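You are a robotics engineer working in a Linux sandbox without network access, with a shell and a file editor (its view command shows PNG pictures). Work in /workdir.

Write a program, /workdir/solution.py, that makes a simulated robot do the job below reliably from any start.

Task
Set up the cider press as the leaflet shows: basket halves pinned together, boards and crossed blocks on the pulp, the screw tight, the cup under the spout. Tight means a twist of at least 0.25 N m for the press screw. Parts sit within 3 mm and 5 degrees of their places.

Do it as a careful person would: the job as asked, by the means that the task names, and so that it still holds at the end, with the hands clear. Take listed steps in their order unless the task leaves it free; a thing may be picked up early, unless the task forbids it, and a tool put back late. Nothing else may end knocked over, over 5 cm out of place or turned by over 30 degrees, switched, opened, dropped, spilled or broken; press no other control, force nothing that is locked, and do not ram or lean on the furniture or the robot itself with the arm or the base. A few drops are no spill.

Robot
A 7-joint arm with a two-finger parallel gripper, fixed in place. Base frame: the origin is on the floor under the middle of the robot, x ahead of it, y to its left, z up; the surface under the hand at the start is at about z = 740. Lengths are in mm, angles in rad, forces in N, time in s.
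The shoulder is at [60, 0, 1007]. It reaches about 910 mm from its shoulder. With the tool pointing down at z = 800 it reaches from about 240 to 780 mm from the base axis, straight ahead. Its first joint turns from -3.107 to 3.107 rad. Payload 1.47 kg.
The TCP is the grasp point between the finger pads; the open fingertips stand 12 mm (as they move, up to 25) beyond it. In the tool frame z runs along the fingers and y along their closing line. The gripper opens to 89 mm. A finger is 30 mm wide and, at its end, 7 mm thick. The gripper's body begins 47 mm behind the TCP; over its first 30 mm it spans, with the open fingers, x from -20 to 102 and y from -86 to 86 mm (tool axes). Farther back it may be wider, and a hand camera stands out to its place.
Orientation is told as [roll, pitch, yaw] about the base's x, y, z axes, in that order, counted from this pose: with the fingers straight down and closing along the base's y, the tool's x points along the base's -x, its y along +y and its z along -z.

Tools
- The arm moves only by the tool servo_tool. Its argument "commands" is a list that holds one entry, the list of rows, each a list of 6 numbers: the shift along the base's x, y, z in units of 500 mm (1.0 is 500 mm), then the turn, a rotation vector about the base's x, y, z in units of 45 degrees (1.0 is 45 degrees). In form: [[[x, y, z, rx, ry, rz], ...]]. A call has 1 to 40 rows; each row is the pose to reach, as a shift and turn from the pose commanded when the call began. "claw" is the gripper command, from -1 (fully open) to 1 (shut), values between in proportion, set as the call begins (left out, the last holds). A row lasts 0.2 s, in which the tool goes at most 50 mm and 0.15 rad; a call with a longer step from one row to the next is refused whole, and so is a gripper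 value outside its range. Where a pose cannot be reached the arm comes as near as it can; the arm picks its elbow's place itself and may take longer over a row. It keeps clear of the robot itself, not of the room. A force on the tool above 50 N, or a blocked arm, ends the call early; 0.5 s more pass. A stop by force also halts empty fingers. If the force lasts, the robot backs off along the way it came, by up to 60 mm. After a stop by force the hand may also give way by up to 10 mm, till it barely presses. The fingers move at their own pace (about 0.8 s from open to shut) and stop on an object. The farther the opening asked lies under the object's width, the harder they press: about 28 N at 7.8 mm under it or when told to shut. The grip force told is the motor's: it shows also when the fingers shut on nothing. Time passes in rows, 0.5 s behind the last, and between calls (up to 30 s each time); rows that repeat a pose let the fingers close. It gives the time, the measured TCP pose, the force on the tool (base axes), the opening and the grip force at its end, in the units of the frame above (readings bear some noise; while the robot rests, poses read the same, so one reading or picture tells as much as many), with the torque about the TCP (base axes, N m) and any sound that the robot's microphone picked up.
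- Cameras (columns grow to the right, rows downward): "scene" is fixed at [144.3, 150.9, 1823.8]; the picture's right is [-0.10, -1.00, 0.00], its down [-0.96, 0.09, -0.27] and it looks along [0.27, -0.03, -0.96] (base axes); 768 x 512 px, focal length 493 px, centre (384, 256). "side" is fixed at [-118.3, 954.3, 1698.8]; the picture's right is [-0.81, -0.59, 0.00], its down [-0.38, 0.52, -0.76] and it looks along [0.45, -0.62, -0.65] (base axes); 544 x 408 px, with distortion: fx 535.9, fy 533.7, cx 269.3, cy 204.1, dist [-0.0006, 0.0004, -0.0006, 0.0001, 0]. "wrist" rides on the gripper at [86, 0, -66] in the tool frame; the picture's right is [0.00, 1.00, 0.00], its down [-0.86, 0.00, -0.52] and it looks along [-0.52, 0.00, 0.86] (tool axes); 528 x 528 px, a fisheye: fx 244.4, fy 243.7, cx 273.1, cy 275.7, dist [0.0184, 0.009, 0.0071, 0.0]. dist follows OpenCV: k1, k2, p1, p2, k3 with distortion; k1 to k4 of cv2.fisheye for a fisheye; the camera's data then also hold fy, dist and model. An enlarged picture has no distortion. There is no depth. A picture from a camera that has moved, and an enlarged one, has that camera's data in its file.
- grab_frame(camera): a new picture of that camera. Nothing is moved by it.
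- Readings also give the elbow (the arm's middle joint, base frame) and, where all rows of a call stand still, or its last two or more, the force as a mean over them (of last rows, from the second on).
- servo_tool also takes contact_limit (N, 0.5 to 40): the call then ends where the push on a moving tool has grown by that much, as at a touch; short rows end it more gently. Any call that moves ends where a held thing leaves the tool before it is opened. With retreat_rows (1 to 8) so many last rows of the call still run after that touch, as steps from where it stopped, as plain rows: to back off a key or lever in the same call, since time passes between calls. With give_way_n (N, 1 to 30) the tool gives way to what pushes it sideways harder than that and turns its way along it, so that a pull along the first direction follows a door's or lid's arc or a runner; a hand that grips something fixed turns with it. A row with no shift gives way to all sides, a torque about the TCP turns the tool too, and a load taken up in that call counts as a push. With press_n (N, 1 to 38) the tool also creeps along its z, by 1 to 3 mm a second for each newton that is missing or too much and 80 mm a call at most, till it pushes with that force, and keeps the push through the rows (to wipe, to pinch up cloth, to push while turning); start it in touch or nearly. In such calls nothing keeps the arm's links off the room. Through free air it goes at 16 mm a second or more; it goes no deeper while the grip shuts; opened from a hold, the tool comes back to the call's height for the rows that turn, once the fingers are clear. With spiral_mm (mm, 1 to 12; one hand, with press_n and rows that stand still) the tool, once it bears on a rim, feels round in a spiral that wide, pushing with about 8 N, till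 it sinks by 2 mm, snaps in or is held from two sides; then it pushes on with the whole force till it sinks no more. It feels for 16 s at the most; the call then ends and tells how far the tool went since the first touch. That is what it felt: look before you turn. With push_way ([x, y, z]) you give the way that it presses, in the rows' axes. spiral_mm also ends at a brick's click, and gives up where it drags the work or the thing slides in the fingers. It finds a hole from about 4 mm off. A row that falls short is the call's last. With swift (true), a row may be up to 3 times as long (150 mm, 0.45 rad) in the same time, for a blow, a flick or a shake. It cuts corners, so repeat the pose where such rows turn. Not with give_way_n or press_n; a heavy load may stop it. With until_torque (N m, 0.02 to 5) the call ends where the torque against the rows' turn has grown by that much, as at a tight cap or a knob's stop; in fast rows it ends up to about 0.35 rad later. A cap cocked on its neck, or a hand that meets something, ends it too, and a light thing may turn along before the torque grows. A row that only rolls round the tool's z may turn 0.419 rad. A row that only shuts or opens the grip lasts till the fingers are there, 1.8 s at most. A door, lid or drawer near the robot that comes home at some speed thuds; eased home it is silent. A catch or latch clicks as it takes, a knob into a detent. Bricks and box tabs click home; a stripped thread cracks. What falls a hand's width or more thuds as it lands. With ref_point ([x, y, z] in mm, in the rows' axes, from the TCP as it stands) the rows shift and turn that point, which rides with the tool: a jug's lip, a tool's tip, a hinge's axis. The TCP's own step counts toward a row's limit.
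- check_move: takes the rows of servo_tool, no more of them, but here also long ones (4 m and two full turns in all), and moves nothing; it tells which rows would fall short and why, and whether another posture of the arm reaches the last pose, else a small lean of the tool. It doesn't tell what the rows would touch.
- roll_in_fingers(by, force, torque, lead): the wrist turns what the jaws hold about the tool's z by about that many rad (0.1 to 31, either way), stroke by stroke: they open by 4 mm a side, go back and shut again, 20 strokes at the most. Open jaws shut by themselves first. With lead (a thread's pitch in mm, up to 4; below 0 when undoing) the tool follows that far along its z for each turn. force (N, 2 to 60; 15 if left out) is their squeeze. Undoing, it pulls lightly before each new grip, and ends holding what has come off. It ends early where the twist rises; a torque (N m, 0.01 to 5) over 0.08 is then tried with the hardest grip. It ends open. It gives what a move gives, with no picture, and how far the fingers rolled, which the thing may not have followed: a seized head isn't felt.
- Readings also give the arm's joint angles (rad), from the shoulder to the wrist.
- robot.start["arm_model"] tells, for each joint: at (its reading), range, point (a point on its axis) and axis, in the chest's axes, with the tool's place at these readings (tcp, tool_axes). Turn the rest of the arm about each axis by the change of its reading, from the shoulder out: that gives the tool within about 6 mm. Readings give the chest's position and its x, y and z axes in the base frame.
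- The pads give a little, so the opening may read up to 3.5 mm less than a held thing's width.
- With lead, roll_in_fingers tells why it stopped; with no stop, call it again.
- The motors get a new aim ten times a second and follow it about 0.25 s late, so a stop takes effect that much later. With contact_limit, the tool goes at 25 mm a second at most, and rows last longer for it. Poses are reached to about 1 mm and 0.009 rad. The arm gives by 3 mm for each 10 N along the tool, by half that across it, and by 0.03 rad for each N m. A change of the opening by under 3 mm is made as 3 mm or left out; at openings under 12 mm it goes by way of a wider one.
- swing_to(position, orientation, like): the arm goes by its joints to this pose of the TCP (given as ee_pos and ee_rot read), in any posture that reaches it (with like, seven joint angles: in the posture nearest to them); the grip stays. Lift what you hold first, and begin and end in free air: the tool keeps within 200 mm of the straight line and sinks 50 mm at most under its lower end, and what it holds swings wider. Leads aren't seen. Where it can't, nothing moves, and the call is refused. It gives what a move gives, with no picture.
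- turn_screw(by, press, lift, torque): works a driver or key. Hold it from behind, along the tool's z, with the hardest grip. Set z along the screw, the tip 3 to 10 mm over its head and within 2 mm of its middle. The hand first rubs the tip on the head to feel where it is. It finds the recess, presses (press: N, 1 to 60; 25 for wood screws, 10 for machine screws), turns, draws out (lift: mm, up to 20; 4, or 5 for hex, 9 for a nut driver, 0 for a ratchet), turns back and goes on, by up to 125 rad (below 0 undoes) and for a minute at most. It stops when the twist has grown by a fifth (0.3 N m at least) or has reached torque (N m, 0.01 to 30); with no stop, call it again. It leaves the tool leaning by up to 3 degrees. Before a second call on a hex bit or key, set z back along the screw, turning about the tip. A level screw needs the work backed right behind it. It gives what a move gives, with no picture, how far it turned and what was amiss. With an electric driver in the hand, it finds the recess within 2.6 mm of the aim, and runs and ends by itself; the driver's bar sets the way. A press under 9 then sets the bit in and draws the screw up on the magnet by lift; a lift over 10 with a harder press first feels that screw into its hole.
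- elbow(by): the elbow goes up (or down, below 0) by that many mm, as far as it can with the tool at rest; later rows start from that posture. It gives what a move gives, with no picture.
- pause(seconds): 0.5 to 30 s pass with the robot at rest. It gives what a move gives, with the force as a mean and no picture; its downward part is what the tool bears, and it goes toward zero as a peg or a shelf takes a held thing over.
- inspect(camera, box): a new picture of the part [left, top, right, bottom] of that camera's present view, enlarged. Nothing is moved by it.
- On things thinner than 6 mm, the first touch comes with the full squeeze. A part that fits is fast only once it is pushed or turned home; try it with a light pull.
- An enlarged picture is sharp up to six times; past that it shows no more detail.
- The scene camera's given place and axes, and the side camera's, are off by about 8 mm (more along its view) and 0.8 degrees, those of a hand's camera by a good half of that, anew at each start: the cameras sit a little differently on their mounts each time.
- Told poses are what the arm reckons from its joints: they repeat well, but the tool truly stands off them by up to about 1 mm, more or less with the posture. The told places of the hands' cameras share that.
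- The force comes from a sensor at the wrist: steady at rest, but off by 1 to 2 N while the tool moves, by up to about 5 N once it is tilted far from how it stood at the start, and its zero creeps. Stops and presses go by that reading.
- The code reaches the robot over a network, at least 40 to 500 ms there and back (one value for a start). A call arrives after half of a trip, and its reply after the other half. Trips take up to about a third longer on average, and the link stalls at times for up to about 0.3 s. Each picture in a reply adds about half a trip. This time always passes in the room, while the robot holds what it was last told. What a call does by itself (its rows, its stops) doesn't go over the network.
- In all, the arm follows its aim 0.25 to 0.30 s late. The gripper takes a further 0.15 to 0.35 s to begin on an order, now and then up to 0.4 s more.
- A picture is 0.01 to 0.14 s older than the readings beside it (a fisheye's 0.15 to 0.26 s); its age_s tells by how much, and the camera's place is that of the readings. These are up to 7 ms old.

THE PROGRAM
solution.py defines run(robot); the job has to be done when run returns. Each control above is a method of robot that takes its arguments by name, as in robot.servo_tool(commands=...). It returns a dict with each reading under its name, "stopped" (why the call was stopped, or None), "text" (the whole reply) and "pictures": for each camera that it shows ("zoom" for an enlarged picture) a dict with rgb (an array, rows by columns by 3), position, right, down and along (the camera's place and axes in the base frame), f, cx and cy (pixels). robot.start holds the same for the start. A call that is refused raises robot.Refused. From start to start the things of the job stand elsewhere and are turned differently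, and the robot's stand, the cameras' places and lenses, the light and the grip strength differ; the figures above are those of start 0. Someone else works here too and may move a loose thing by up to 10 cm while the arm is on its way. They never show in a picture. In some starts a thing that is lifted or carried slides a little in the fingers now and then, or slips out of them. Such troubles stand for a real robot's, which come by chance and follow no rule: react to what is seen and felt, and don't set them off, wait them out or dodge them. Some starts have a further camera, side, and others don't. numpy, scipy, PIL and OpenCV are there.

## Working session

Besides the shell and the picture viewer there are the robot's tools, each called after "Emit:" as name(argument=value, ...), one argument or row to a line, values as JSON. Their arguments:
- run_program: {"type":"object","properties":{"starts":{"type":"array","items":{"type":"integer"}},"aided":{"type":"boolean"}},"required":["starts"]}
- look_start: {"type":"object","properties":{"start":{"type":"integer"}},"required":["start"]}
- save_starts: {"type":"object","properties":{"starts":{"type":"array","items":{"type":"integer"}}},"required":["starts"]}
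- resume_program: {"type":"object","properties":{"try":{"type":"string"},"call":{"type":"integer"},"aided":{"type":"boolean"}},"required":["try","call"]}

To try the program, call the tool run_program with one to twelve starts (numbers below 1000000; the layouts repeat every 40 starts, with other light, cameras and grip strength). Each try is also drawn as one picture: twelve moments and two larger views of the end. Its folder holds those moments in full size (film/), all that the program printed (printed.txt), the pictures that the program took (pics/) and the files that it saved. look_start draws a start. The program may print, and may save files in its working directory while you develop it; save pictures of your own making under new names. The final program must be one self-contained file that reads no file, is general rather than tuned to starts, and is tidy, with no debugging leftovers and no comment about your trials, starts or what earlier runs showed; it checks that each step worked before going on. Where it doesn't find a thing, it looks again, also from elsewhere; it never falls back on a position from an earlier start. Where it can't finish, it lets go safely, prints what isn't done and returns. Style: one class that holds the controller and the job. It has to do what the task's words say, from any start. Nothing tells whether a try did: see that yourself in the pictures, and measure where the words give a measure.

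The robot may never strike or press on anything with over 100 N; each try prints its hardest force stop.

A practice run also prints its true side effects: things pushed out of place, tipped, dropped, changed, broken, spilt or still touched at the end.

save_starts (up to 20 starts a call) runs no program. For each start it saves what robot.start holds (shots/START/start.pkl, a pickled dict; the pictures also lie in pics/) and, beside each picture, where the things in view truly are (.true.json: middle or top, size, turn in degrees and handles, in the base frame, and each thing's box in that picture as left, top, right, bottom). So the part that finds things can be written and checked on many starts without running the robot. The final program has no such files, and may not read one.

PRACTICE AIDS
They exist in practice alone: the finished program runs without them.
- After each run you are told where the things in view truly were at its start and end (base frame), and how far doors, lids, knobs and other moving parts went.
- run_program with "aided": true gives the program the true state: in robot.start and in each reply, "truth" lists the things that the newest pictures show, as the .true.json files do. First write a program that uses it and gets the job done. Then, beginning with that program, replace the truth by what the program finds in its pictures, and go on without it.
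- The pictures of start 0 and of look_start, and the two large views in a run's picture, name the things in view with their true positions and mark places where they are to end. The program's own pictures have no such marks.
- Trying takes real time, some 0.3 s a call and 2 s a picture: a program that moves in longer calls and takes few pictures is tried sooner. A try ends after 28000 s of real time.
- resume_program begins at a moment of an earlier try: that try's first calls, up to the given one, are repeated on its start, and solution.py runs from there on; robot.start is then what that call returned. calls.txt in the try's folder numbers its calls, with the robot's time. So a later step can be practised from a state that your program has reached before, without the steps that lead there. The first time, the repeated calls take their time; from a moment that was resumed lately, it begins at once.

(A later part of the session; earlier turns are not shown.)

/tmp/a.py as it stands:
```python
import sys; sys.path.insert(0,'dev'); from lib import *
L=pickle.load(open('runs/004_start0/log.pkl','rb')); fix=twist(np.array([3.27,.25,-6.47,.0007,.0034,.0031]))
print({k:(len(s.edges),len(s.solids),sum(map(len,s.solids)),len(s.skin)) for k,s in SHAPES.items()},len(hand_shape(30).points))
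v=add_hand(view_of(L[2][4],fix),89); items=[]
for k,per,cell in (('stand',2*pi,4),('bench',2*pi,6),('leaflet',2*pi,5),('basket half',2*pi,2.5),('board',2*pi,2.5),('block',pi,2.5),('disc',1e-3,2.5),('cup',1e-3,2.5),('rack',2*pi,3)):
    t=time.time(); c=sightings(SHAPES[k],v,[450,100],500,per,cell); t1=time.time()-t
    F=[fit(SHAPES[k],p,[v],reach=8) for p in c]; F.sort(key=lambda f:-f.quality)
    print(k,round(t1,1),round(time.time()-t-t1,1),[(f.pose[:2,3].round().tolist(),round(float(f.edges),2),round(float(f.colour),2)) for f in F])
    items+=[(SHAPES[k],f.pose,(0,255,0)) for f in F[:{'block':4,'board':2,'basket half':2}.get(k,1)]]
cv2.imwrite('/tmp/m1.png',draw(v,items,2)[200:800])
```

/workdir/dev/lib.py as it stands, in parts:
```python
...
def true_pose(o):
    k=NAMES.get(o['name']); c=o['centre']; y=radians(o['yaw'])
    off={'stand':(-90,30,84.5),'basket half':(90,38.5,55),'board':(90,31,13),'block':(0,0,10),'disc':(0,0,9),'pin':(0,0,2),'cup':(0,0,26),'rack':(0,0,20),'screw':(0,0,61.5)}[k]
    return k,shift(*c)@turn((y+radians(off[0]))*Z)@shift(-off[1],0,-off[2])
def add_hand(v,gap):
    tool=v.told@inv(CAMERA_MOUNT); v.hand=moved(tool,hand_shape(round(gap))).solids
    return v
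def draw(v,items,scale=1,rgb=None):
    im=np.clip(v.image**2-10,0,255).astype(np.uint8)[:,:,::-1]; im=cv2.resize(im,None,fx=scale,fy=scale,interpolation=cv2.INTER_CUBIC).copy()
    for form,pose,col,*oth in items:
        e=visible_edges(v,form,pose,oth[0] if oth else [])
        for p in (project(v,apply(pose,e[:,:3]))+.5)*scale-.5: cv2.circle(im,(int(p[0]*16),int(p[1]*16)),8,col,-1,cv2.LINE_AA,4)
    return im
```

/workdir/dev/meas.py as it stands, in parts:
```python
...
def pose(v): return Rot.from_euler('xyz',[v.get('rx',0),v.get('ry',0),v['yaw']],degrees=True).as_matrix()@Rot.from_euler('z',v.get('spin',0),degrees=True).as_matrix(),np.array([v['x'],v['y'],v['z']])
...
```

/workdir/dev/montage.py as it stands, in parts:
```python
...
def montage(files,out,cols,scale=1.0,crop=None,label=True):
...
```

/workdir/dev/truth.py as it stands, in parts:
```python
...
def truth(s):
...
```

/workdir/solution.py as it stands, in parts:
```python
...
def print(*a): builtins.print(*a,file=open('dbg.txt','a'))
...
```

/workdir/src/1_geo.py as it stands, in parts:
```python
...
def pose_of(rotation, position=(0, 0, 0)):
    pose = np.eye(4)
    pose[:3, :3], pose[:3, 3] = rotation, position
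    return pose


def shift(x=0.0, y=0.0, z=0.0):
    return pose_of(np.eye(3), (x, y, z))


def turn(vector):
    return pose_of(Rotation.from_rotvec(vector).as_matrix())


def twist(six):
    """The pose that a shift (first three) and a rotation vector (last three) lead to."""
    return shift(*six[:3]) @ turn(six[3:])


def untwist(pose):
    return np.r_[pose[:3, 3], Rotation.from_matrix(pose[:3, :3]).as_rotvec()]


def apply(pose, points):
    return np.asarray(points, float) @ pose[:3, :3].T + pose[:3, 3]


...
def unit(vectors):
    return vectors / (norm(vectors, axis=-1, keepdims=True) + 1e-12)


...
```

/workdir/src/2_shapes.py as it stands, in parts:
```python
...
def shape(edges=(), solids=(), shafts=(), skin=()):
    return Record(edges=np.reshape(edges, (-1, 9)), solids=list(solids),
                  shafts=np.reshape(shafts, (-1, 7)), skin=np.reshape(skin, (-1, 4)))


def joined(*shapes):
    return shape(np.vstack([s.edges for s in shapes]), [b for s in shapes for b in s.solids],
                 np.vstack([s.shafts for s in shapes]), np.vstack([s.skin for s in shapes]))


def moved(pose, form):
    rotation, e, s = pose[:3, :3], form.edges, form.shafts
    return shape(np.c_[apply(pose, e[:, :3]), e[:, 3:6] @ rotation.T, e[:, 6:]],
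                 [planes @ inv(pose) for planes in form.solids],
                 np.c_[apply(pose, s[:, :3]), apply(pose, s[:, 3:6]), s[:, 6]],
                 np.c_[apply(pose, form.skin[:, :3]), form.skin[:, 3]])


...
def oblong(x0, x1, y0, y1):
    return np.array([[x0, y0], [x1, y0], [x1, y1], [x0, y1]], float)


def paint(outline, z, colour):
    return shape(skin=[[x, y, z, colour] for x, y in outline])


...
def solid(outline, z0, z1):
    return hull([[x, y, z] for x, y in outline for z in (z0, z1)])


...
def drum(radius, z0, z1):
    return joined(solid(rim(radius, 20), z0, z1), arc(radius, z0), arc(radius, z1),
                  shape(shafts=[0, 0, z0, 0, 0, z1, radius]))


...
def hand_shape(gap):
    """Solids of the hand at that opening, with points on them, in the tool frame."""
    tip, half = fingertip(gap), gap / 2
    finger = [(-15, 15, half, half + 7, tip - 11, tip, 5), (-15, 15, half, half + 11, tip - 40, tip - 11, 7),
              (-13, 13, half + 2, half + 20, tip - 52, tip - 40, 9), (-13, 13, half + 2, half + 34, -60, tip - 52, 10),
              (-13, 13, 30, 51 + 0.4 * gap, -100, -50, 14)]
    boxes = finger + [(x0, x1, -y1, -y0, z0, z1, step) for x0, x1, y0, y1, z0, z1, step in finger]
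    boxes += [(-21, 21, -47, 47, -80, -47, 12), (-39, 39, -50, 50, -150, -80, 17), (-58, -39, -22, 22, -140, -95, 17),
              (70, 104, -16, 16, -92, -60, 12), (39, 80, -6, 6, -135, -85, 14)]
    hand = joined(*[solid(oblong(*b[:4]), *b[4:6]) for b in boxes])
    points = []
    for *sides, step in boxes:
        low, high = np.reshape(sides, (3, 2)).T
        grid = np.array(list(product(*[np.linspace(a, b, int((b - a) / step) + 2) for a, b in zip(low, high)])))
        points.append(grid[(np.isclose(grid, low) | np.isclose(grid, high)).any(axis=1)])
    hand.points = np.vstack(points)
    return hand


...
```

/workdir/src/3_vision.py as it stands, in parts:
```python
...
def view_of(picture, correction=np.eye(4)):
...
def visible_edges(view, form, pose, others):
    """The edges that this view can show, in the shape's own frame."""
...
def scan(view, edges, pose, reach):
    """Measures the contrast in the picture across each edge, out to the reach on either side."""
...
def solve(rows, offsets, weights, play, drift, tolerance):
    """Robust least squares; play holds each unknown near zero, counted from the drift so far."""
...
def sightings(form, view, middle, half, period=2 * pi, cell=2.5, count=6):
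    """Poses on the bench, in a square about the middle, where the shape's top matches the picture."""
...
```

```bash
cd /workdir && cat dev/base0.py dev/truth.py dev/montage.py
```

```text
import numpy as np, pickle, os
from scipy.spatial.transform import Rotation as Rot
R0=np.diag([-1.,1.,-1.])
def rv(v): return Rot.from_rotvec(v).as_matrix()
def Rz(a): return rv([0,0,a])
def Ry(a): return rv([0,a,0])
class B:
    def __init__(s,robot):
        s.r=robot; s.take(robot.start); s.cp,s.cR=s.p.copy(),s.R.copy(); s.log=[]
    def take(s,o):
        if 'ee_pos' in o:
            s.o=o; s.p=np.array(o['ee_pos'],float); s.R=Rot.from_euler('xyz',o['ee_rot']).as_matrix()@R0
        return o
    def rows(s,p,R,step=40,astep=0.13):
        d=np.array(p)-s.cp; w=Rot.from_matrix(R@s.cR.T).as_rotvec()
        n=int(max(1,np.ceil(np.linalg.norm(d)/step),np.ceil(np.linalg.norm(w)/astep)))
        return [list(np.r_[d/500,w/(np.pi/4)]*k/n) for k in range(1,n+1)]
    def move(s,p,R=None,step=40,hold=1,**kw):
        R=s.cR if R is None else R
        rows=s.rows(p,R,step); rows+= [rows[-1]]*hold
        o=s.take(s.r.servo_tool(commands=[rows],**kw))
        s.cp,s.cR=np.array(p,float),R
        if o['stopped']: s.cp,s.cR=s.p.copy(),s.R.copy(); print('STOP',o['stopped'])
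        return o
    def snap(s,tag,boxes=(),cam='wrist'):
        o=s.r.grab_frame(camera=cam)
        s.log.append((tag,'full',s.p,s.R,o['pictures'][cam],s.o['joint angles'],s.o['finger_gap']))
        for b in boxes:
            o=s.r.inspect(camera=cam,box=[int(v) for v in b])
            s.log.append((tag,'zoom',s.p,s.R,o['pictures']['zoom'],s.o['joint angles'],s.o['finger_gap']))
    def view(s,target,yaw,dist,tilt=0.0):
        # camera axis through target; tilt = angle of the camera axis from the vertical
        R=Rz(yaw)@Ry(0.5407-tilt)@R0
        along=R@np.array([-0.5147,0,0.8573])
        return np.array(target)-dist*along-R@np.array([86,0,-66.]),R
    def save(s): pickle.dump(s.log,open('log.pkl','wb'))
class K(B):
    def __init__(s,robot):
        super().__init__(robot); m=robot.start['arm_model']; c=np.array(robot.start['chest position'])
        s.q0=np.array(m['at']); s.lim=np.array(m['range']); s.pt=np.array(m['point'])+c; s.ax=np.array(m['axis']); s.ax/=np.linalg.norm(s.ax,axis=1)[:,None]
        s.t0=np.array(m['tcp'])+c; s.Rt=Rot.from_matrix(np.array(m['tool_axes']).T).as_matrix()
    def fk(s,q):
        R=np.eye(3);t=np.zeros(3);P=[];A=[]
        M=Rot.from_rotvec(s.ax*(q-s.q0)[:,None]).as_matrix()
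        for i in range(7):
            P.append(R@s.pt[i]+t);A.append(R@s.ax[i])
            t=t+R@(s.pt[i]-M[i]@s.pt[i]);R=R@M[i]
        return R@s.t0+t,R@s.Rt,np.array(P),np.array(A)
    def ik(s,p,R):
        az=np.arctan2(p[1],p[0]-60); best=None
        for j7 in (-2,0,2):
            q=np.array([az,0,0,1.4,0,1.4,j7])
            for it in range(80):
                t,Q,P,A=s.fk(q); e=np.r_[p-t,300*Rot.from_matrix(R@Q.T).as_rotvec(),-20*q[2]*(it<60)]
                J=np.vstack([np.cross(A,t-P).T,300*A.T,[0,0,20,0,0,0,0]])
                d=np.linalg.solve(J.T@J+25*np.eye(7),J.T@e); q=np.clip(q+d/max(1,np.abs(d).max()/0.4),s.lim[:,0]+.05,s.lim[:,1]-.05)
            err=np.linalg.norm(e[:6])+abs(q[2])
            if best is None or err<best[0]: best=(err,q)
        return best
    def goto(s,p,R,safe=1080):
        p=np.array(p,float); e,q=s.ik(p,R)
        if e>2: print('unreachable',p,e); return False
        if s.cp[2]<safe: s.move([s.cp[0],s.cp[1],safe])
        up=np.array([p[0],p[1],max(safe,p[2])]); e,q=s.ik(up,R); t=s.o['time']
        try: o=s.take(s.r.swing_to(position=up.tolist(),orientation=Rot.from_matrix(R@R0.T).as_euler('xyz').tolist(),like=q.tolist()))
        except s.r.Refused as ex: print('refused',ex); return False
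        print('swing',round(o['time']-t,1),np.round(s.p-up,1),np.round(Rot.from_matrix(s.R@R.T).as_rotvec(),4),np.round(np.array(o['joint angles'])-q,2),o['stopped'])
        s.cp,s.cR=up,R
        s.move(p,R,hold=2); print('   at',np.round(s.p-p,1),np.round(Rot.from_matrix(s.R@R.T).as_rotvec(),4))
        return True
import json,numpy as np
def truth(s):
    th=[]
    for c in ('scene','side','wrist'):
        try: t=json.load(open(f'/workdir/shots/{s%40}/pics/000_{c}.true.json'))['things']
        except FileNotFoundError: continue
        for o in t:
            if not any(o['name']==p['name'] and o['centre']==p['centre'] for p in th): th.append(o)
    return th
import sys,cv2,numpy as np
def montage(files,out,cols,scale=1.0,crop=None,label=True):
    ims=[]
    for f in files:
        im=cv2.imread(f) if isinstance(f,str) else f
        if crop: im=im[crop[1]:crop[3],crop[0]:crop[2]]
        im=cv2.resize(im,None,fx=scale,fy=scale,interpolation=cv2.INTER_AREA if scale<1 else cv2.INTER_CUBIC)
        if label and isinstance(f,str): cv2.putText(im,f[-28:],(3,14),0,0.45,(0,255,255),1)
        ims.append(im)
    h=max(i.shape[0] for i in ims);w=max(i.shape[1] for i in ims)
    rows=(len(ims)+cols-1)//cols
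    M=np.zeros((rows*h,cols*w,3),np.uint8)
    for k,i in enumerate(ims): M[k//cols*h:k//cols*h+i.shape[0],k%cols*w:k%cols*w+i.shape[1]]=i
    cv2.imwrite(out,M)
if __name__=='__main__':
    montage(sys.argv[4:],sys.argv[1],int(sys.argv[2]),float(sys.argv[3]))
```

View /workdir/start0/pics/000_side.png

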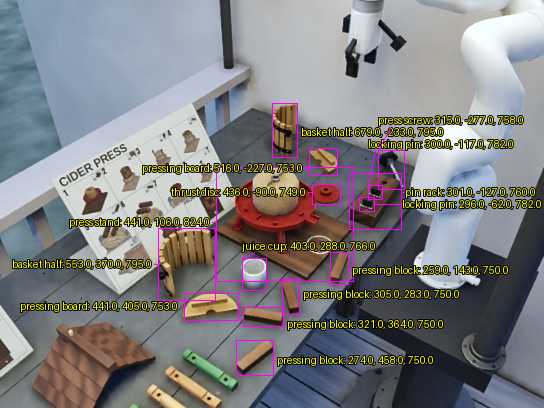

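View /workdir/start0/pics/000_scene.png

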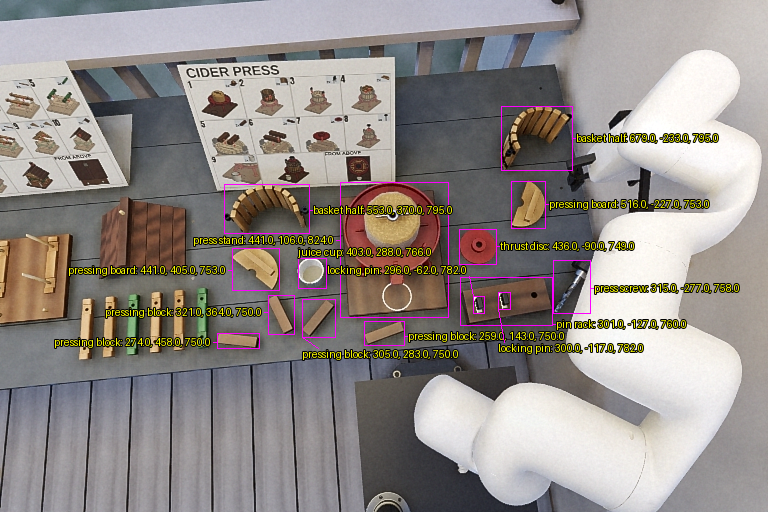

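```bash
cd /workdir && python3 - <<'E'
import re
s=open('src/2_shapes.py').read()
s=s.replace('''    boxes += [(-21, 21, -47, 47, -80, -47, 12), (-39, 39, -50, 50, -150, -80, 17), (-58, -39, -22, 22, -140, -95, 17),
              (70, 104, -16, 16, -92, -60, 12), (39, 80, -6, 6, -135, -85, 14)]
    hand = joined(*[solid(oblong(*b[:4]), *b[4:6]) for b in boxes])
    points = []
    for *sides, step in boxes:
''','''    boxes += [(-21, 21, -47, 47, -80, -47, 12), (-39, 39, -50, 50, -150, -80, 17)]
    unseen = [(-58, -39, -22, 22, -140, -95, 17), (70, 104, -16, 16, -92, -60, 12), (39, 80, -6, 6, -135, -85, 14)]
    hand = joined(*[solid(oblong(*b[:4]), *b[4:6]) for b in boxes])
    hand.corners = [np.array(list(product(b[:2], b[2:4], b[4:6]))) for b in boxes]
    points = []
    for *sides, step in boxes + unseen:
''')
open('src/2_shapes.py','w').write(s)
s=open('dev/lib.py').read()
s=s.replace("v.hand=moved(tool,hand_shape(round(gap))).solids","h=hand_shape(round(gap)); v.hand=moved(tool,h).solids; v.hand_corners=[apply(tool,c) for c in h.corners]")
open('dev/lib.py','w').write(s)
E
python3 /tmp/a.py
```

```text
{'stand': (466, 31, 222, 54), 'basket half': (804, 12, 104, 266), 'pin': (192, 4, 32, 16), 'rack': (162, 1, 6, 131), 'board': (324, 2, 26, 52), 'block': (148, 1, 6, 34), 'disc': (252, 2, 44, 26), 'cup': (167, 1, 22, 12), 'screw': (184, 3, 42, 18), 'bench': (394, 0, 0, 0), 'leaflet': (107, 1, 5, 9)} 1162
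stand 1.1 0.0 [([469.0, 104.0], 0.93, 0.92)]
bench 0.4 0.1 [([217.0, -362.0], 0.57, 0.7), ([216.0, -364.0], 0.54, 0.7), ([758.0, 585.0], 0.4, 0.7), ([627.0, -56.0], 0.28, 0.7), ([711.0, 82.0], 0.19, 0.7), ([656.0, 0.0], 0.16, 0.7)]
leaflet 0.3 0.0 [([608.0, 90.0], 0.79, 0.99), ([179.0, 215.0], 0.55, 0.96), ([114.0, 215.0], 0.56, 0.93), ([179.0, 215.0], 0.54, 0.96), ([219.0, 214.0], 0.52, 0.94), ([145.0, 215.0], 0.57, 0.79)]
basket half 3.0 0.1 [([514.0, 369.0], 0.86, 0.96), ([518.0, 353.0], 0.57, 0.74), ([466.0, 116.0], 0.28, 0.94), ([461.0, 86.0], 0.26, 0.97), ([457.0, 108.0], 0.23, 0.97), ([479.0, 130.0], 0.24, 0.82)]
board 1.2 0.1 [([528.0, -202.0], 0.93, 0.87), ([417.0, 424.0], 0.92, 0.85), ([454.0, 376.0], 0.56, 0.86), ([302.0, 454.0], 0.59, 0.74), ([243.0, 461.0], 0.5, 0.71), ([311.0, 392.0], 0.46, 0.74)]
block 0.4 0.0 [([320.0, 363.0], 1.0, 0.96), ([257.0, 142.0], 0.94, 0.96), ([273.0, 457.0], 0.97, 0.92), ([304.0, 282.0], 0.98, 0.86), ([453.0, 389.0], 0.74, 0.87), ([437.0, 380.0], 0.58, 0.94)]
disc 0.4 0.0 [([433.0, -92.0], 0.92, 1.0)]
cup 0.2 0.0 [([401.0, 287.0], 0.81, 1.0), ([617.0, 108.0], 0.43, 0.8)]
rack 1.2 0.0 [([298.0, -129.0], 0.99, 0.75), ([299.0, -143.0], 0.71, 0.72), ([559.0, 450.0], 0.53, 0.76), ([277.0, -130.0], 0.62, 0.62), ([525.0, 577.0], 0.48, 0.59), ([492.0, 577.0], 0.45, 0.38)]
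```

```bash
cd /workdir && cat > /tmp/a.py <<'E'
import sys; sys.path.insert(0,'dev'); from lib import *
for s in range(40):
    st=pickle.load(open(f'shots/{s}/start.pkl','rb'))
    T=[true_pose(o)[1] for o in truth(s) if o['name']=='press stand'][0]
    out=[]
    for cam in ('scene','wrist'):
        v=view_of(st['pictures'][cam])
        if cam=='wrist': add_hand(v,89)
        t=time.time()
        c=sightings(SHAPES['stand'],v,[450,150],500,2*pi,5,count=3)
        F=sorted([fit(SHAPES['stand'],p,[v],reach=10) for p in c],key=lambda f:-f.quality)
        f=F[0]; d=untwist(inv(T)@f.pose)
        out.append(f'{cam} q{f.quality:.2f} n{f.count} d{norm(d[:2]):.0f} a{np.degrees(d[5]):.0f} t{time.time()-t:.1f}')
    print(s,T[:2,3].round(),round(np.degrees(untwist(T)[5])),out, np.round(st['ee_pos']))
E
python3 /tmp/a.py
```

```text
0 [471. 106.] -180 ['scene q0.93 n430 d16 a-0 t0.7', 'wrist q0.49 n387 d15 a-2 t0.7'] [ 442. -240. 1073.]
1 [420. 450.] -138 ['scene q0.61 n435 d20 a0 t0.7', 'wrist q0.58 n361 d5 a0 t0.7'] [ 442.  300. 1039.]
2 [578.  17.] 179 ['scene q0.74 n424 d22 a0 t0.6', 'wrist q0.72 n358 d8 a-1 t0.7'] [ 421.  258. 1032.]
3 [330. 537.] -136 ['scene q0.92 n437 d8 a-0 t0.6', 'wrist q0.74 n297 d8 a1 t0.7'] [ 455.  217. 1106.]
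4 [515. 101.] 169 ['scene q0.64 n420 d8 a-0 t0.7', 'wrist q0.74 n377 d6 a-0 t0.7'] [ 353.  300. 1097.]
5 [576.  38.] -179 ['scene q0.78 n433 d18 a0 t0.7', 'wrist q0.82 n379 d2 a0 t0.7'] [ 408.   48. 1086.]
6 [588.  42.] -178 ['scene q0.88 n428 d4 a-1 t0.6', 'wrist q0.67 n349 d6 a1 t0.7'] [ 392. -146. 1122.]
7 [677.  57.] -178 ['scene q0.84 n429 d11 a-0 t0.6', 'wrist q0.42 n276 d13 a-2 t0.8'] [ 274. -266. 1114.]
8 [392. 459.] -130 ['scene q0.84 n429 d18 a-1 t0.6', 'wrist q0.41 n390 d9 a-2 t0.7'] [  49.  431. 1044.]
9 [428. 498.] -135 ['scene q0.90 n434 d9 a0 t0.7', 'wrist q0.27 n392 d18 a1 t0.8'] [ -42.  446. 1034.]
10 [401. 545.] -133 ['scene q0.87 n430 d16 a0 t0.8', 'wrist q0.67 n333 d7 a0 t0.7'] [ 372.  135. 1075.]
11 [516.  71.] -180 ['scene q0.50 n431 d15 a1 t0.7', 'wrist q0.66 n376 d4 a0 t0.8'] [ 382.   86. 1099.]
12 [460. 526.] -141 ['scene q0.32 n445 d13 a-1 t0.8', 'wrist q0.70 n348 d3 a-0 t0.8'] [ 279.  376. 1096.]
13 [343. 539.] -127 ['scene q0.90 n429 d12 a1 t0.7', 'wrist q0.87 n381 d5 a-0 t0.8'] [ 327.  327. 1130.]
14 [449. 421.] -136 ['scene q0.82 n438 d7 a-1 t0.7', 'wrist q0.74 n391 d6 a1 t0.7'] [ 386.   44. 1098.]
15 [390. 464.] -135 ['scene q0.93 n435 d16 a1 t0.7', 'wrist q0.58 n386 d3 a-1 t0.7'] [ 181.  448. 1054.]
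16 [322. 534.] -135 ['scene q0.87 n427 d10 a-1 t0.7', 'wrist q0.79 n309 d2 a0 t0.8'] [ 449.  269. 1066.]
17 [486. 478.] -132 ['scene q0.82 n433 d7 a-0 t0.7', 'wrist q0.52 n382 d3 a-1 t0.8'] [ 278.  358. 1108.]
18 [608. 184.] -179 ['scene q0.23 n437 d30 a-1 t0.7', 'wrist q0.59 n380 d3 a-0 t0.7'] [ 409.  198. 1057.]
19 [372. 508.] -129 ['scene q0.91 n429 d27 a-0 t0.7', 'wrist q0.76 n244 d5 a1 t0.7'] [ 465.   62. 1083.]
20 [455. 506.] -138 ['scene q0.76 n432 d10 a0 t0.7', 'wrist q0.34 n390 d15 a1 t0.7'] [ 367.  136. 1076.]
21 [505. 100.] -180 ['scene q0.67 n404 d14 a-1 t0.6', 'wrist q0.89 n381 d9 a0 t0.8'] [ 389.   37. 1129.]
22 [512.  71.] -179 ['scene q0.85 n431 d12 a0 t0.7', 'wrist q0.66 n341 d5 a-0 t0.8'] [ 299.  296. 1052.]
23 [347. 585.] -127 ['scene q0.72 n438 d3 a0 t0.7', 'wrist q0.45 n310 d4 a-0 t0.8'] [ -72.  392. 1046.]
24 [505.   0.] -180 ['scene q0.92 n402 d16 a-0 t0.7', 'wrist q0.48 n383 d7 a-2 t0.7'] [ 414.  138. 1137.]
25 [566. 199.] -175 ['scene q0.66 n417 d3 a-0 t0.7', 'wrist q0.59 n338 d5 a0 t0.8'] [ 336.  415. 1132.]
26 [513.  85.] 178 ['scene q0.69 n437 d5 a-1 t0.7', 'wrist q0.87 n376 d4 a-0 t0.8'] [ 411.   32. 1120.]
27 [490. 553.] -132 ['scene q0.91 n436 d15 a-0 t0.7', 'wrist q0.29 n394 d10 a2 t0.8'] [  35.  513. 1065.]
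28 [300. 593.] -131 ['scene q0.93 n431 d14 a0 t0.7', 'wrist q0.63 n315 d5 a-0 t0.8'] [  13.  368. 1041.]
29 [322. 534.] -135 ['scene q0.74 n443 d8 a1 t0.7', 'wrist q0.80 n375 d2 a0 t0.7'] [ 422.  287. 1083.]
30 [390. 513.] -137 ['scene q0.93 n431 d15 a1 t0.6', 'wrist q0.51 n392 d3 a1 t0.7'] [   8.  488. 1059.]
31 [505. 150.] -180 ['scene q0.78 n417 d14 a-0 t0.6', 'wrist q0.63 n382 d4 a-1 t0.7'] [ 395.  294. 1067.]
32 [530. 123.] 0 ['scene q0.86 n396 d15 a-0 t0.6', 'wrist q0.23 n360 d47 a178 t0.7'] [ 299. -252. 1078.]
33 [514. 100.] -179 ['scene q0.93 n437 d19 a-1 t0.6', 'wrist q0.71 n388 d7 a1 t0.7'] [ 388.  -58. 1101.]
34 [322. 534.] -135 ['scene q0.79 n439 d8 a-1 t0.7', 'wrist q0.58 n342 d7 a-2 t0.7'] [ 423.  292. 1067.]
35 [482.  91.] -179 ['scene q0.85 n428 d15 a-1 t0.6', 'wrist q0.43 n359 d9 a-1 t0.7'] [ 268.  342. 1076.]
36 [559.  55.] -179 ['scene q0.81 n414 d24 a1 t0.6', 'wrist q0.86 n382 d8 a1 t0.6'] [ 391.   24. 1092.]
37 [581. 185.] -180 ['scene q0.69 n430 d11 a-0 t0.6', 'wrist q0.71 n391 d7 a0 t0.6'] [ 423. -156. 1129.]
38 [521. 134.] -175 ['scene q0.85 n433 d7 a-0 t0.6', 'wrist q0.68 n383 d9 a1 t0.7'] [ 380.  -97. 1120.]
39 [502.  77.] 178 ['scene q0.89 n433 d5 a-1 t0.6', 'wrist q0.87 n393 d4 a0 t0.6'] [ 465.    3. 1115.]
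```

```bash
cd /workdir && python3 - <<'E'
import pickle,numpy as np
np.set_printoptions(precision=3,suppress=True,linewidth=200)
st=pickle.load(open('shots/0/start.pkl','rb'))
print(st.keys())
for k,v in st['arm_model'].items(): print(k,v)
import sys; sys.path.insert(0,'dev'); from truth import truth
for o in truth(0):
    if o['name'] in('press screw','locking pin','pin rack'): print(o)
for s in (7,14,39,1,2,3,4):
    print(s,[o for o in truth(s) if o['name']=='press screw'])
import collections
print(collections.Counter(pickle.load(open(f'shots/{s}/start.pkl','rb'))['chest position'][2] for s in range(40)))
print(np.array([pickle.load(open(f'shots/{s}/start.pkl','rb'))['joint angles'] for s in range(0,40,3)]))
E
ls runs/006_start0; head -c 600 runs/006_start0/calls.txt
```

```text
dict_keys(['stopped', 'text', 'time', 'ee_pos', 'ee_rot', 'ft_force', 'wrist_torque', 'finger_gap', 'finger_force', 'joint angles', 'elbow', 'chest position', 'chest axes', 'pictures', 'arm_model'])
at [-0.60476, -0.09617, 0.04224, 1.84324, 0.00384, 1.39522, 2.57855]
range [[-3.05433, 3.05433], [-2.02458, 2.05949], [-3.05433, 3.05433], [-0.05236, 3.15905], [-3.05433, 3.05433], [-1.65806, 3.10669], [-3.05433, 3.05433]]
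point [[60.0, 0.0, 0.0], [60.0, 0.0, 0.0], [36.9, 16.0, 291.6], [81.1, -11.9, 296.7], [377.8, -199.0, 312.9], [377.8, -199.0, 312.9], [442.0, -239.5, 215.8]]
axis [[0.0, 0.0, 1.0], [0.5685, 0.8227, 0.0], [-0.079, 0.0546, 0.9954], [0.5335, 0.8458, -0.004], [0.8323, -0.5258, -0.1755], [0.534, 0.8455, -0.0003], [-0.0008, 0.0002, -1.0]]
slides [False, False, False, False, False, False, False]
tcp [441.9, -239.5, 66.0]
tool_axes [[-1.0, 0.0004, 0.0008], [0.0004, 1.0, 0.0002], [-0.0008, 0.0002, -1.0]]
{'name': 'locking pin', 'centre': [296.0, -62.0, 782.0], 'size': [12.0, 36.0, 56.0], 'yaw': -86.0, 'tilt': 0, 'foot_top_z': [754.0, 810.0], 'box': [473, 296, 484, 313]}
{'name': 'locking pin', 'centre': [300.0, -117.0, 782.0], 'size': [12.0, 36.0, 56.0], 'yaw': -86.0, 'tilt': 0, 'foot_top_z': [754.0, 810.0], 'box': [498, 292, 510, 309]}
{'name': 'press screw', 'centre': [315.0, -277.0, 758.0], 'size': [54.0, 54.0, 123.0], 'yaw': 84.0, 'tilt': 78, 'foot_top_z': [713.0, 803.0], 'box': [553, 260, 590, 313]}
{'name': 'pin rack', 'centre': [301.0, -127.0, 760.0], 'size': [180.0, 70.0, 40.0], 'yaw': -86.0, 'tilt': 0, 'foot_top_z': [740.0, 780.0], 'box': [460, 277, 552, 325]}
7 [{'name': 'press screw', 'centre': [705.0, -94.0, 765.0], 'size': [54.0, 54.0, 123.0], 'yaw': 124.0, 'tilt': 87, 'foot_top_z': [735.0, 795.0], 'box': [403, 199, 453, 233]}]
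14 [{'name': 'press screw', 'centre': [311.0, 162.0, 751.0], 'size': [54.0, 54.0, 123.0], 'yaw': -174.0, 'tilt': 72, 'foot_top_z': [700.0, 801.0], 'box': [453, 264, 487, 318]}]
39 [{'name': 'press screw', 'centre': [284.0, 65.0, 765.0], 'size': [54.0, 54.0, 123.0], 'yaw': 13.0, 'tilt': 87, 'foot_top_z': [735.0, 795.0], 'box': [428, 290, 477, 333]}]
1 [{'name': 'press screw', 'centre': [501.0, 45.0, 801.0], 'size': [54.0, 54.0, 123.0], 'yaw': -54.0, 'tilt': 0, 'foot_top_z': [740.0, 863.0], 'box': [529, 327, 561, 358]}]
2 [{'name': 'press screw', 'centre': [319.0, -20.0, 758.0], 'size': [54.0, 54.0, 123.0], 'yaw': -112.0, 'tilt': 78, 'foot_top_z': [719.0, 796.0], 'box': [313, 230, 354, 291]}]
3 [{'name': 'press screw', 'centre': [455.0, 141.0, 801.0], 'size': [54.0, 54.0, 123.0], 'yaw': -47.0, 'tilt': 0, 'foot_top_z': [740.0, 863.0], 'box': [206, 175, 234, 200]}]
4 [{'name': 'press screw', 'centre': [295.0, -199.0, 801.0], 'size': [54.0, 54.0, 123.0], 'yaw': -87.0, 'tilt': 0, 'foot_top_z': [740.0, 863.0], 'box': [230, 129, 260, 161]}]
Counter({1007.0: 14, 1007.1: 10, 1006.9: 7, 1006.8: 4, 1007.2: 4, 1006.7: 1})
[[-0.604 -0.096  0.042  1.843  0.003  1.395  2.578]
 [ 0.501 -0.086  0.002  1.735  0.     1.491 -2.637]
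 [-0.646 -0.377  0.178  1.962  0.066  1.552  2.662]
 [ 1.773 -0.073  0.023  1.93   0.002  1.283 -1.346]
 [ 1.03  -0.143  0.012  1.829  0.002  1.457 -2.1  ]
 [ 1.297 -0.052  0.01   1.854  0.     1.342 -1.834]
 [ 1.162 -0.318 -0.552  2.053 -0.169  1.365 -2.475]
 [-1.445 -1.007  0.775  1.946  0.684  1.948  2.471]
 [ 1.457 -0.501 -0.778  1.852 -0.347  1.651 -2.426]
 [ 1.616  0.119  0.003  1.618 -0.002  1.405 -1.52 ]
 [ 1.667  0.038  0.009  1.731  0.     1.372 -1.468]
 [ 1.157 -0.892 -0.782  2.065 -0.592  1.761 -2.667]
 [ 1.297 -0.833 -0.761  2.103 -0.539  1.691 -2.485]
 [ 1.524 -0.71  -1.005  1.824 -0.593  1.719 -2.592]]
calls.txt
dbg.txt
film
film.png
log.pkl
pics
printed.txt
solution.py
1 1.1 s servo_tool
2 3.6 s swing_to
3 6.1 s servo_tool
4 6.3 s grab_frame
5 6.6 s inspect
6 6.9 s inspect
7 7.2 s inspect
8 7.5 s inspect
9 9.1 s servo_tool
10 11.0 s swing_to
11 13.5 s servo_tool
12 13.7 s grab_frame
13 14.0 s inspect
14 14.3 s inspect
15 14.6 s inspect
16 14.8 s inspect
17 16.5 s servo_tool
18 18.5 s swing_to
19 20.9 s servo_tool
20 21.1 s grab_frame
21 21.4 s inspect
22 21.7 s inspect
23 22.0 s inspect
24 22.3 s inspect
25 24.0 s servo_tool
26 26.2 s swing_to
27 27.5 s servo_tool
28 29.4 s servo_tool
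29 29.6 s grab_frame
30 29.9 s inspect
31 32.5 s servo_tool
32 32.7 s grab
```

```bash
cd /workdir && cat > /tmp/a.py <<'E'
import sys; sys.path.insert(0,'dev'); from lib import *
L=pickle.load(open('runs/005_start0/log.pkl','rb')); fix=twist(np.array([3.27,.25,-6.47,.0007,.0034,.0031]))
V=[add_hand(view_of(L[i][4],fix),89) for i in (54,56,58)]
print([L[i][:2] for i in range(53,len(L))])
def lying(tilt=12): return shift(0,0,5.5)@turn(radians(90-tilt)*Y)@turn(pi/2*Z)
form=moved(lying(),SHAPES['screw'])
print(form.edges[:,2].min())
v=add_hand(view_of(L[53][4],fix),89)
c=sightings(form,v,[315,-277],120)
F=sorted([fit(form,p,V,reach=6,play=np.array([30,30,3,.1,.1,.5])) for p in c],key=lambda f:-f.quality)
print([(untwist(f.pose),f.edges,f.colour) for f in F[:3]])
montage([draw(v,[(form,F[0].pose,(0,255,0))],1) for v in V],'/tmp/m1.png',3)
E
python3 /tmp/a.py
```

```text
[('screw', 'full'), ('screw', 'zoom'), ('screw', 'full'), ('screw', 'zoom'), ('screw', 'full'), ('screw', 'zoom')]
1.5874095970647777
[(array([ 268.33, -236.22,  741.37,   -0.11,    0.05,   -0.75]), np.float64(0.5157496987895517), np.float32(0.8977833)), (array([ 349.58, -196.53,  737.75,   -0.03,   -0.01,   -1.65]), np.float64(0.21711092455181946), np.float32(0.7045831)), (array([ 351.89, -184.94,  740.7 ,    0.01,    0.01,   -1.6 ]), np.float64(0.2311560275749688), np.float32(0.50604856))]
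```

View /tmp/m1.png

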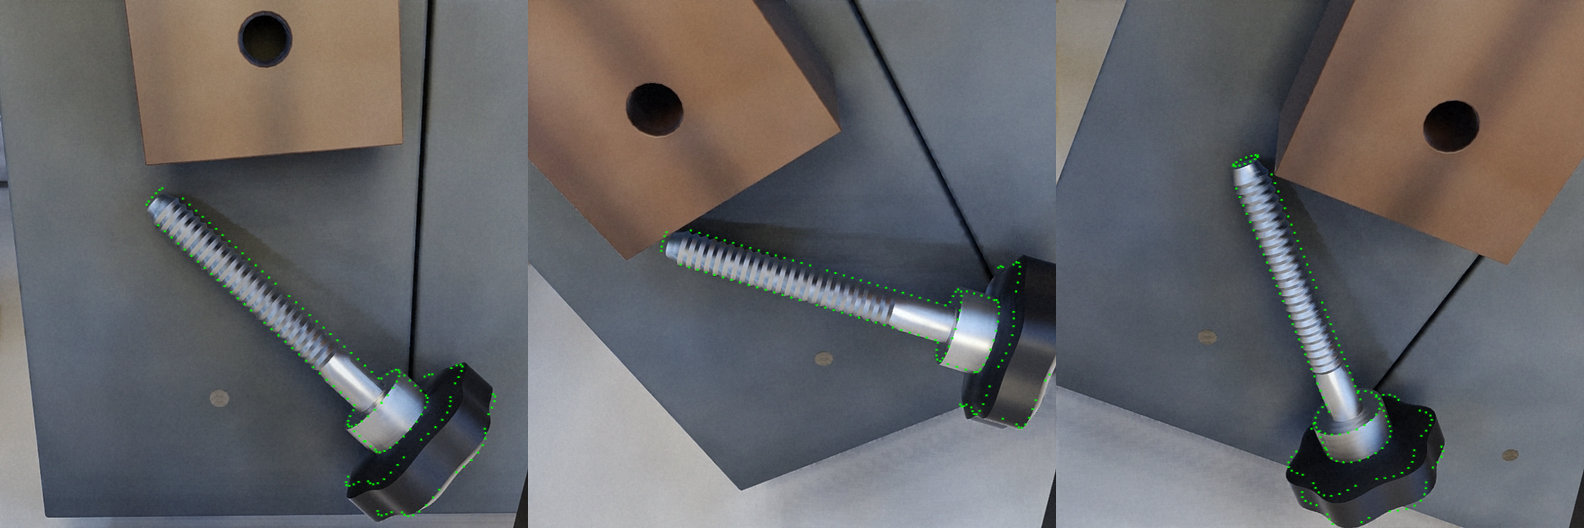

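```bash
cd /workdir && cat > /tmp/a.py <<'E'
import sys; sys.path.insert(0,'dev'); from lib import *
L=pickle.load(open('runs/005_start0/log.pkl','rb')); fix=twist(np.array([3.27,.25,-6.47,.0007,.0034,.0031]))
V=[add_hand(view_of(L[i][4],fix),89) for i in (54,56,58)]
def sh(rs,rc,zc,zk,zt,r0,r1,rt,zt0):
    angles = np.linspace(0, 2 * pi, 61)
    lobes = (r0 + r1 * np.cos(6 * angles))[:, None] * np.c_[np.cos(angles), np.sin(angles)]
    outline = [shape([*(a + b) / 2, z, *unit(b - a), 0, *ANY]) for z in (zk, zt) for a, b in zip(lobes, lobes[1:])]
    return joined(*outline, solid(lobes[:60:10] * 0.98, zk, zt), drum(rc, zc, zk), solid(rim(rs, 10), 0, zc),
                  shape(shafts=[[0, 0, 6, 0, 0, 50, rs], [0, 0, 50, 0, 0, zc, rs]]), arc(rt, zt0),
                  paint(rim(15, 6), 123, BLACK), paint(lobes[:60:5], 115, BLACK))
p=np.array([5,11,93,105,122,24.5,2.5,3,0.]); P=shift(268,-236,741)@turn(-.75*Z)@shift(0,0,4)@turn(radians(78)*Y)@turn(pi/2*Z)
play=np.array([30,30,30,.3,.3,.5])
def merit(p,P):
    f=sh(*p); m=0;n=0
    for v in V:
        e=visible_edges(v,f,P,[]); s=scan(v,e,P,1.); c=s.contrast[:,s.contrast.shape[1]//2-2:s.contrast.shape[1]//2+3].mean(axis=1); m+=(c/(c+.3)).sum(); n+=len(c)
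    return m/n
for it in range(4):
    F=fit(sh(*p),P,V,reach=4,play=play); P=F.pose
    for i in range(9):
        ds=np.linspace(-2.5,2.5,21)/(1+it); ms=[merit(p+d*np.eye(9)[i],P) for d in ds]; p[i]+=ds[np.argmax(ms)]
    print(p,F.edges,untwist(P),np.degrees(np.arccos(P[2,2])))
montage([draw(v,[(sh(*p),P,(0,255,0))],2)[c[0]:c[0]+800,c[1]:c[1]+800] for v,c in zip(V[::2],((256,230),(256,100)))],'/tmp/m1.png',2)
E
python3 /tmp/a.py
```

```text
[  4.75  11.5   93.   104.75 120.25  24.5    2.5    0.5   -1.  ] 0.5306599898779054 [ 270.81 -236.45  747.77    1.27    0.59    0.63] 78.56241971844483
[  4.75  11.62  92.75 104.88 120.    24.75   1.75   0.    -1.  ] 0.5738544790932827 [ 270.49 -236.51  748.57    1.25    0.64    0.59] 79.12246528207918
[  4.58  11.71  92.83 104.88 119.75  24.92   1.75   0.    -1.  ] 0.5724546623937795 [ 270.4  -236.54  748.82    1.26    0.63    0.6 ] 79.25260399253835
[  4.46  11.77  92.83 105.   119.75  25.23   1.62   0.    -1.  ] 0.5799746772808915 [ 270.32 -236.51  749.21    1.27    0.63    0.6 ] 79.59696314195651
```

View /tmp/m1.png

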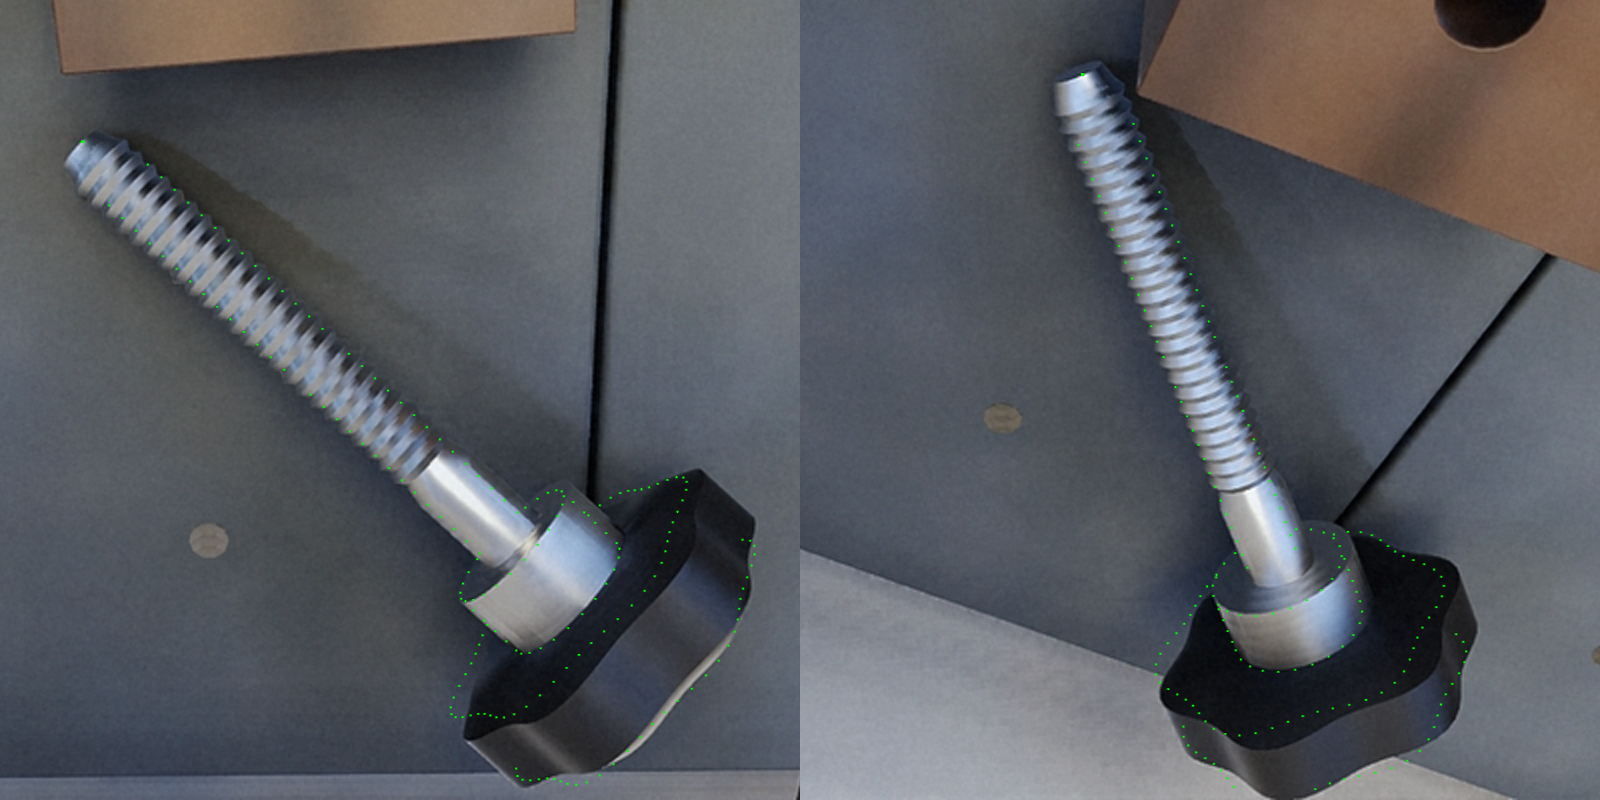

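```bash
cd /workdir && cat > /tmp/b.py <<'E'
exec(open('/tmp/a.py').read().split('for it in range(4)')[0])
def ray(v,px):
    d=np.r_[(px-v.centre)/v.focal,1]; return v.pose[:3,3],unit(v.pose[:3,:3]@d)
def tri(a,b):
    R=[ray(V[0],(np.array(a)+[230,256]+.5)/2-.5),ray(V[2],(np.array(b)+[100-800,256]+.5)/2-.5)]
    A=sum(np.eye(3)-np.outer(d,d) for o,d in R); B=sum((np.eye(3)-np.outer(d,d))@o for o,d in R); p=np.linalg.solve(A,B)
    return p,norm(np.cross(p-R[0][0],R[0][1]))
for n,a,b in (('tip',(76,150),(1077,71)),('l1u',(698,469),(1455,562)),('l1t',(754,520),(1476,622)),('l2u',(466,738),(1161,692)),('l2t',(520,785),(1170,740))): print(n,*tri(a,b))
tip=tri((76,150),(1077,71))[0]; k=(tri((698,469),(1455,562))[0]+tri((466,738),(1161,692))[0])/2
print(norm(k-tip),unit(k-tip))
z=unit(k-tip); x=unit(np.cross(Z,z)); P=pose_of(np.c_[x,np.cross(z,x),z],tip)
p=np.array([5.5,12,94,109,122,24.7,2.3,3.5,0.])
for it in range(4):
    F=fit(sh(*p),P,V,reach=1.5,play=play); P=F.pose
    for i in range(9):
        ds=np.linspace(-2.5,2.5,21)/(1+it); ms=[merit(p+d*np.eye(9)[i],P) for d in ds]; p[i]+=ds[np.argmax(ms)]
    print(p,F.edges,untwist(P),np.degrees(np.arccos(P[2,2])),apply(P,[0,0,61.5]))
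montage([draw(v,[(sh(*p),P,(0,255,0))],2)[c[0]:c[0]+800,c[1]:c[1]+800] for v,c in zip(V[::2],((256,230),(256,100)))],'/tmp/m1.png',2,0.8)
E
python3 /tmp/b.py
```

```text
tip [ 268.64 -237.21  747.07] 0.5731639266058461
l1u [ 368.82 -289.29  757.77] 0.37985684867027275
l1t [ 376.83 -295.87  763.28] 0.30586192649293675
l2u [ 330.27 -329.72  772.35] 0.3951912664821164
l2t [ 338.69 -340.43  771.56] 0.8225785746680832
109.97639932795433 [ 0.74 -0.66  0.16]
[  5.25  12.75  94.   109.5  121.25  24.95   0.3    3.75   0.  ] 0.5250531274285493 [ 269.36 -236.69  747.35    1.29    0.61    0.65] 79.92746044526528 [ 314.28 -277.3   758.11]
[  5.38  12.75  94.   109.5  121.25  25.45   0.55   3.88   0.12] 0.5930171904347538 [ 269.16 -236.87  746.8     1.26    0.62    0.64] 78.96952614690612 [ 314.19 -277.08  758.57]
[  5.46  12.67  94.08 109.42 121.08  25.7    1.38   3.88   0.12] 0.6276255519741442 [ 269.1  -236.71  746.84    1.22    0.69    0.54] 78.95061868582731 [ 314.06 -276.99  758.63]
[  5.33  12.73  94.15 109.48 120.9   26.26   1.88   3.69   0.12] 0.6637894834334753 [ 269.14 -236.59  746.9     1.2     0.72    0.5 ] 78.91333523015953 [ 314.04 -276.91  758.73]
```

View /tmp/m1.png

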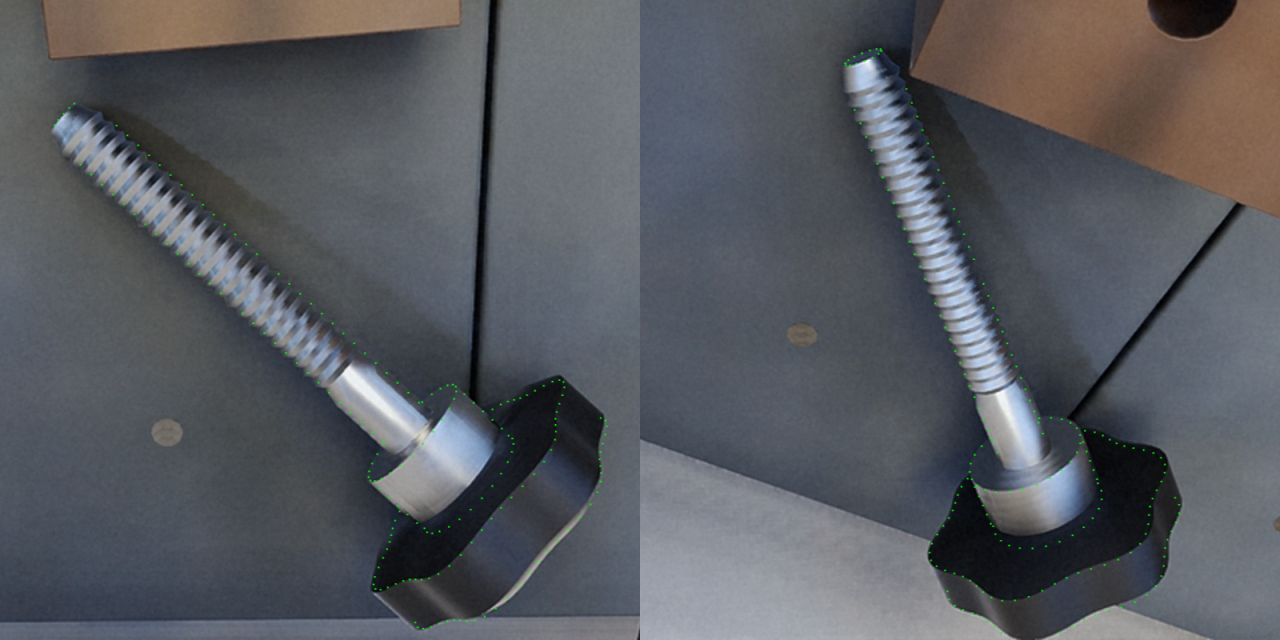

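```bash
cd /workdir && cat > /tmp/c.py <<'E'
exec(open('/tmp/b.py').read().split('for it in range(4)')[0])
def sh(rs,rc,zc,zk,zt,r0,r1,rt,rp,zc2,r2):
    angles = np.linspace(0, 2 * pi, 61)
    lobes = (r0 + r1 * np.cos(6 * angles)+r2*np.cos(12*angles))[:, None] * np.c_[np.cos(angles), np.sin(angles)]
    outline = [shape([*(a + b) / 2, z, *unit(b - a), 0, *ANY]) for z in (zk, zt) for a, b in zip(lobes, lobes[1:])]
    return joined(*outline, solid(lobes[:60:10] * 0.98, zk, zt), drum(rc, zc, zc2), solid(rim(rp, 10), 0, zc),
                  shape(shafts=[[0, 0, 5, 0, 0, 72, rs], [0, 0, 74, 0, 0, zc, rp]]), arc(rt, 0))
p=np.array([5.5,12.7,94,109.5,121,26.2,1.9,3.7,5,106,0]); P=twist(np.array([ 269.14,-236.59,746.9,1.2,0.72,0.5]))
for it in range(6):
    F=fit(sh(*p),P,V,reach=1.5,play=play); P=F.pose
    for i in range(11):
        ds=np.linspace(-1,1,21)/(1+it/2); ms=[merit(p+d*np.eye(11)[i],P) for d in ds]; p[i]+=ds[np.argmax(ms)]
    print(p,F.edges,untwist(P),np.degrees(np.arccos(P[2,2])),apply(P,[0,0,61.5]),P[2,:2])
E
python3 /tmp/c.py | tail -3
```

```text
Traceback (most recent call last):
  File "/tmp/c.py", line 1, in <module>
    exec(open('/tmp/b.py').read().split('for it in range(4)')[0])
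    ~~~~^^^^^^^^^^^^^^^^^^^^^^^^^^^^^^^^^^^^^^^^^^^^^^^^^^^^^^^^^
  File "<string>", line 1
    exec(open('/tmp/a.py').read().split('
                                        ^
SyntaxError: unterminated string literal (detected at line 1)
```

```bash
cd /workdir && sed -i '1s#/tmp/b.py#/tmp/a.py#' /tmp/c.py && python3 /tmp/c.py | tail -3
```

```text
[  5.17  12.9   94.31 109.29 120.38  26.89   1.92   3.06   5.84 106.19   0.  ] 0.8914172338346207 [ 269.08 -236.85  746.07    1.18    0.74    0.47] 78.67028024268834 [ 314.05 -277.01  758.15] [-0.27  0.94]
[  5.17  13.    94.31 109.29 120.38  26.89   1.92   3.06   5.84 106.12  -0.03] 0.8846237648578265 [ 269.06 -236.81  746.13    1.18    0.74    0.47] 78.70669598955288 [ 314.04 -276.99  758.17] [-0.27  0.94]
[  5.17  13.    94.31 109.29 120.38  26.89   1.92   3.03   5.84 106.12  -0.  ] 0.8829208148032586 [ 269.05 -236.87  746.05    1.18    0.74    0.47] 78.67290001207033 [ 314.04 -277.02  758.13] [-0.27  0.94]
```

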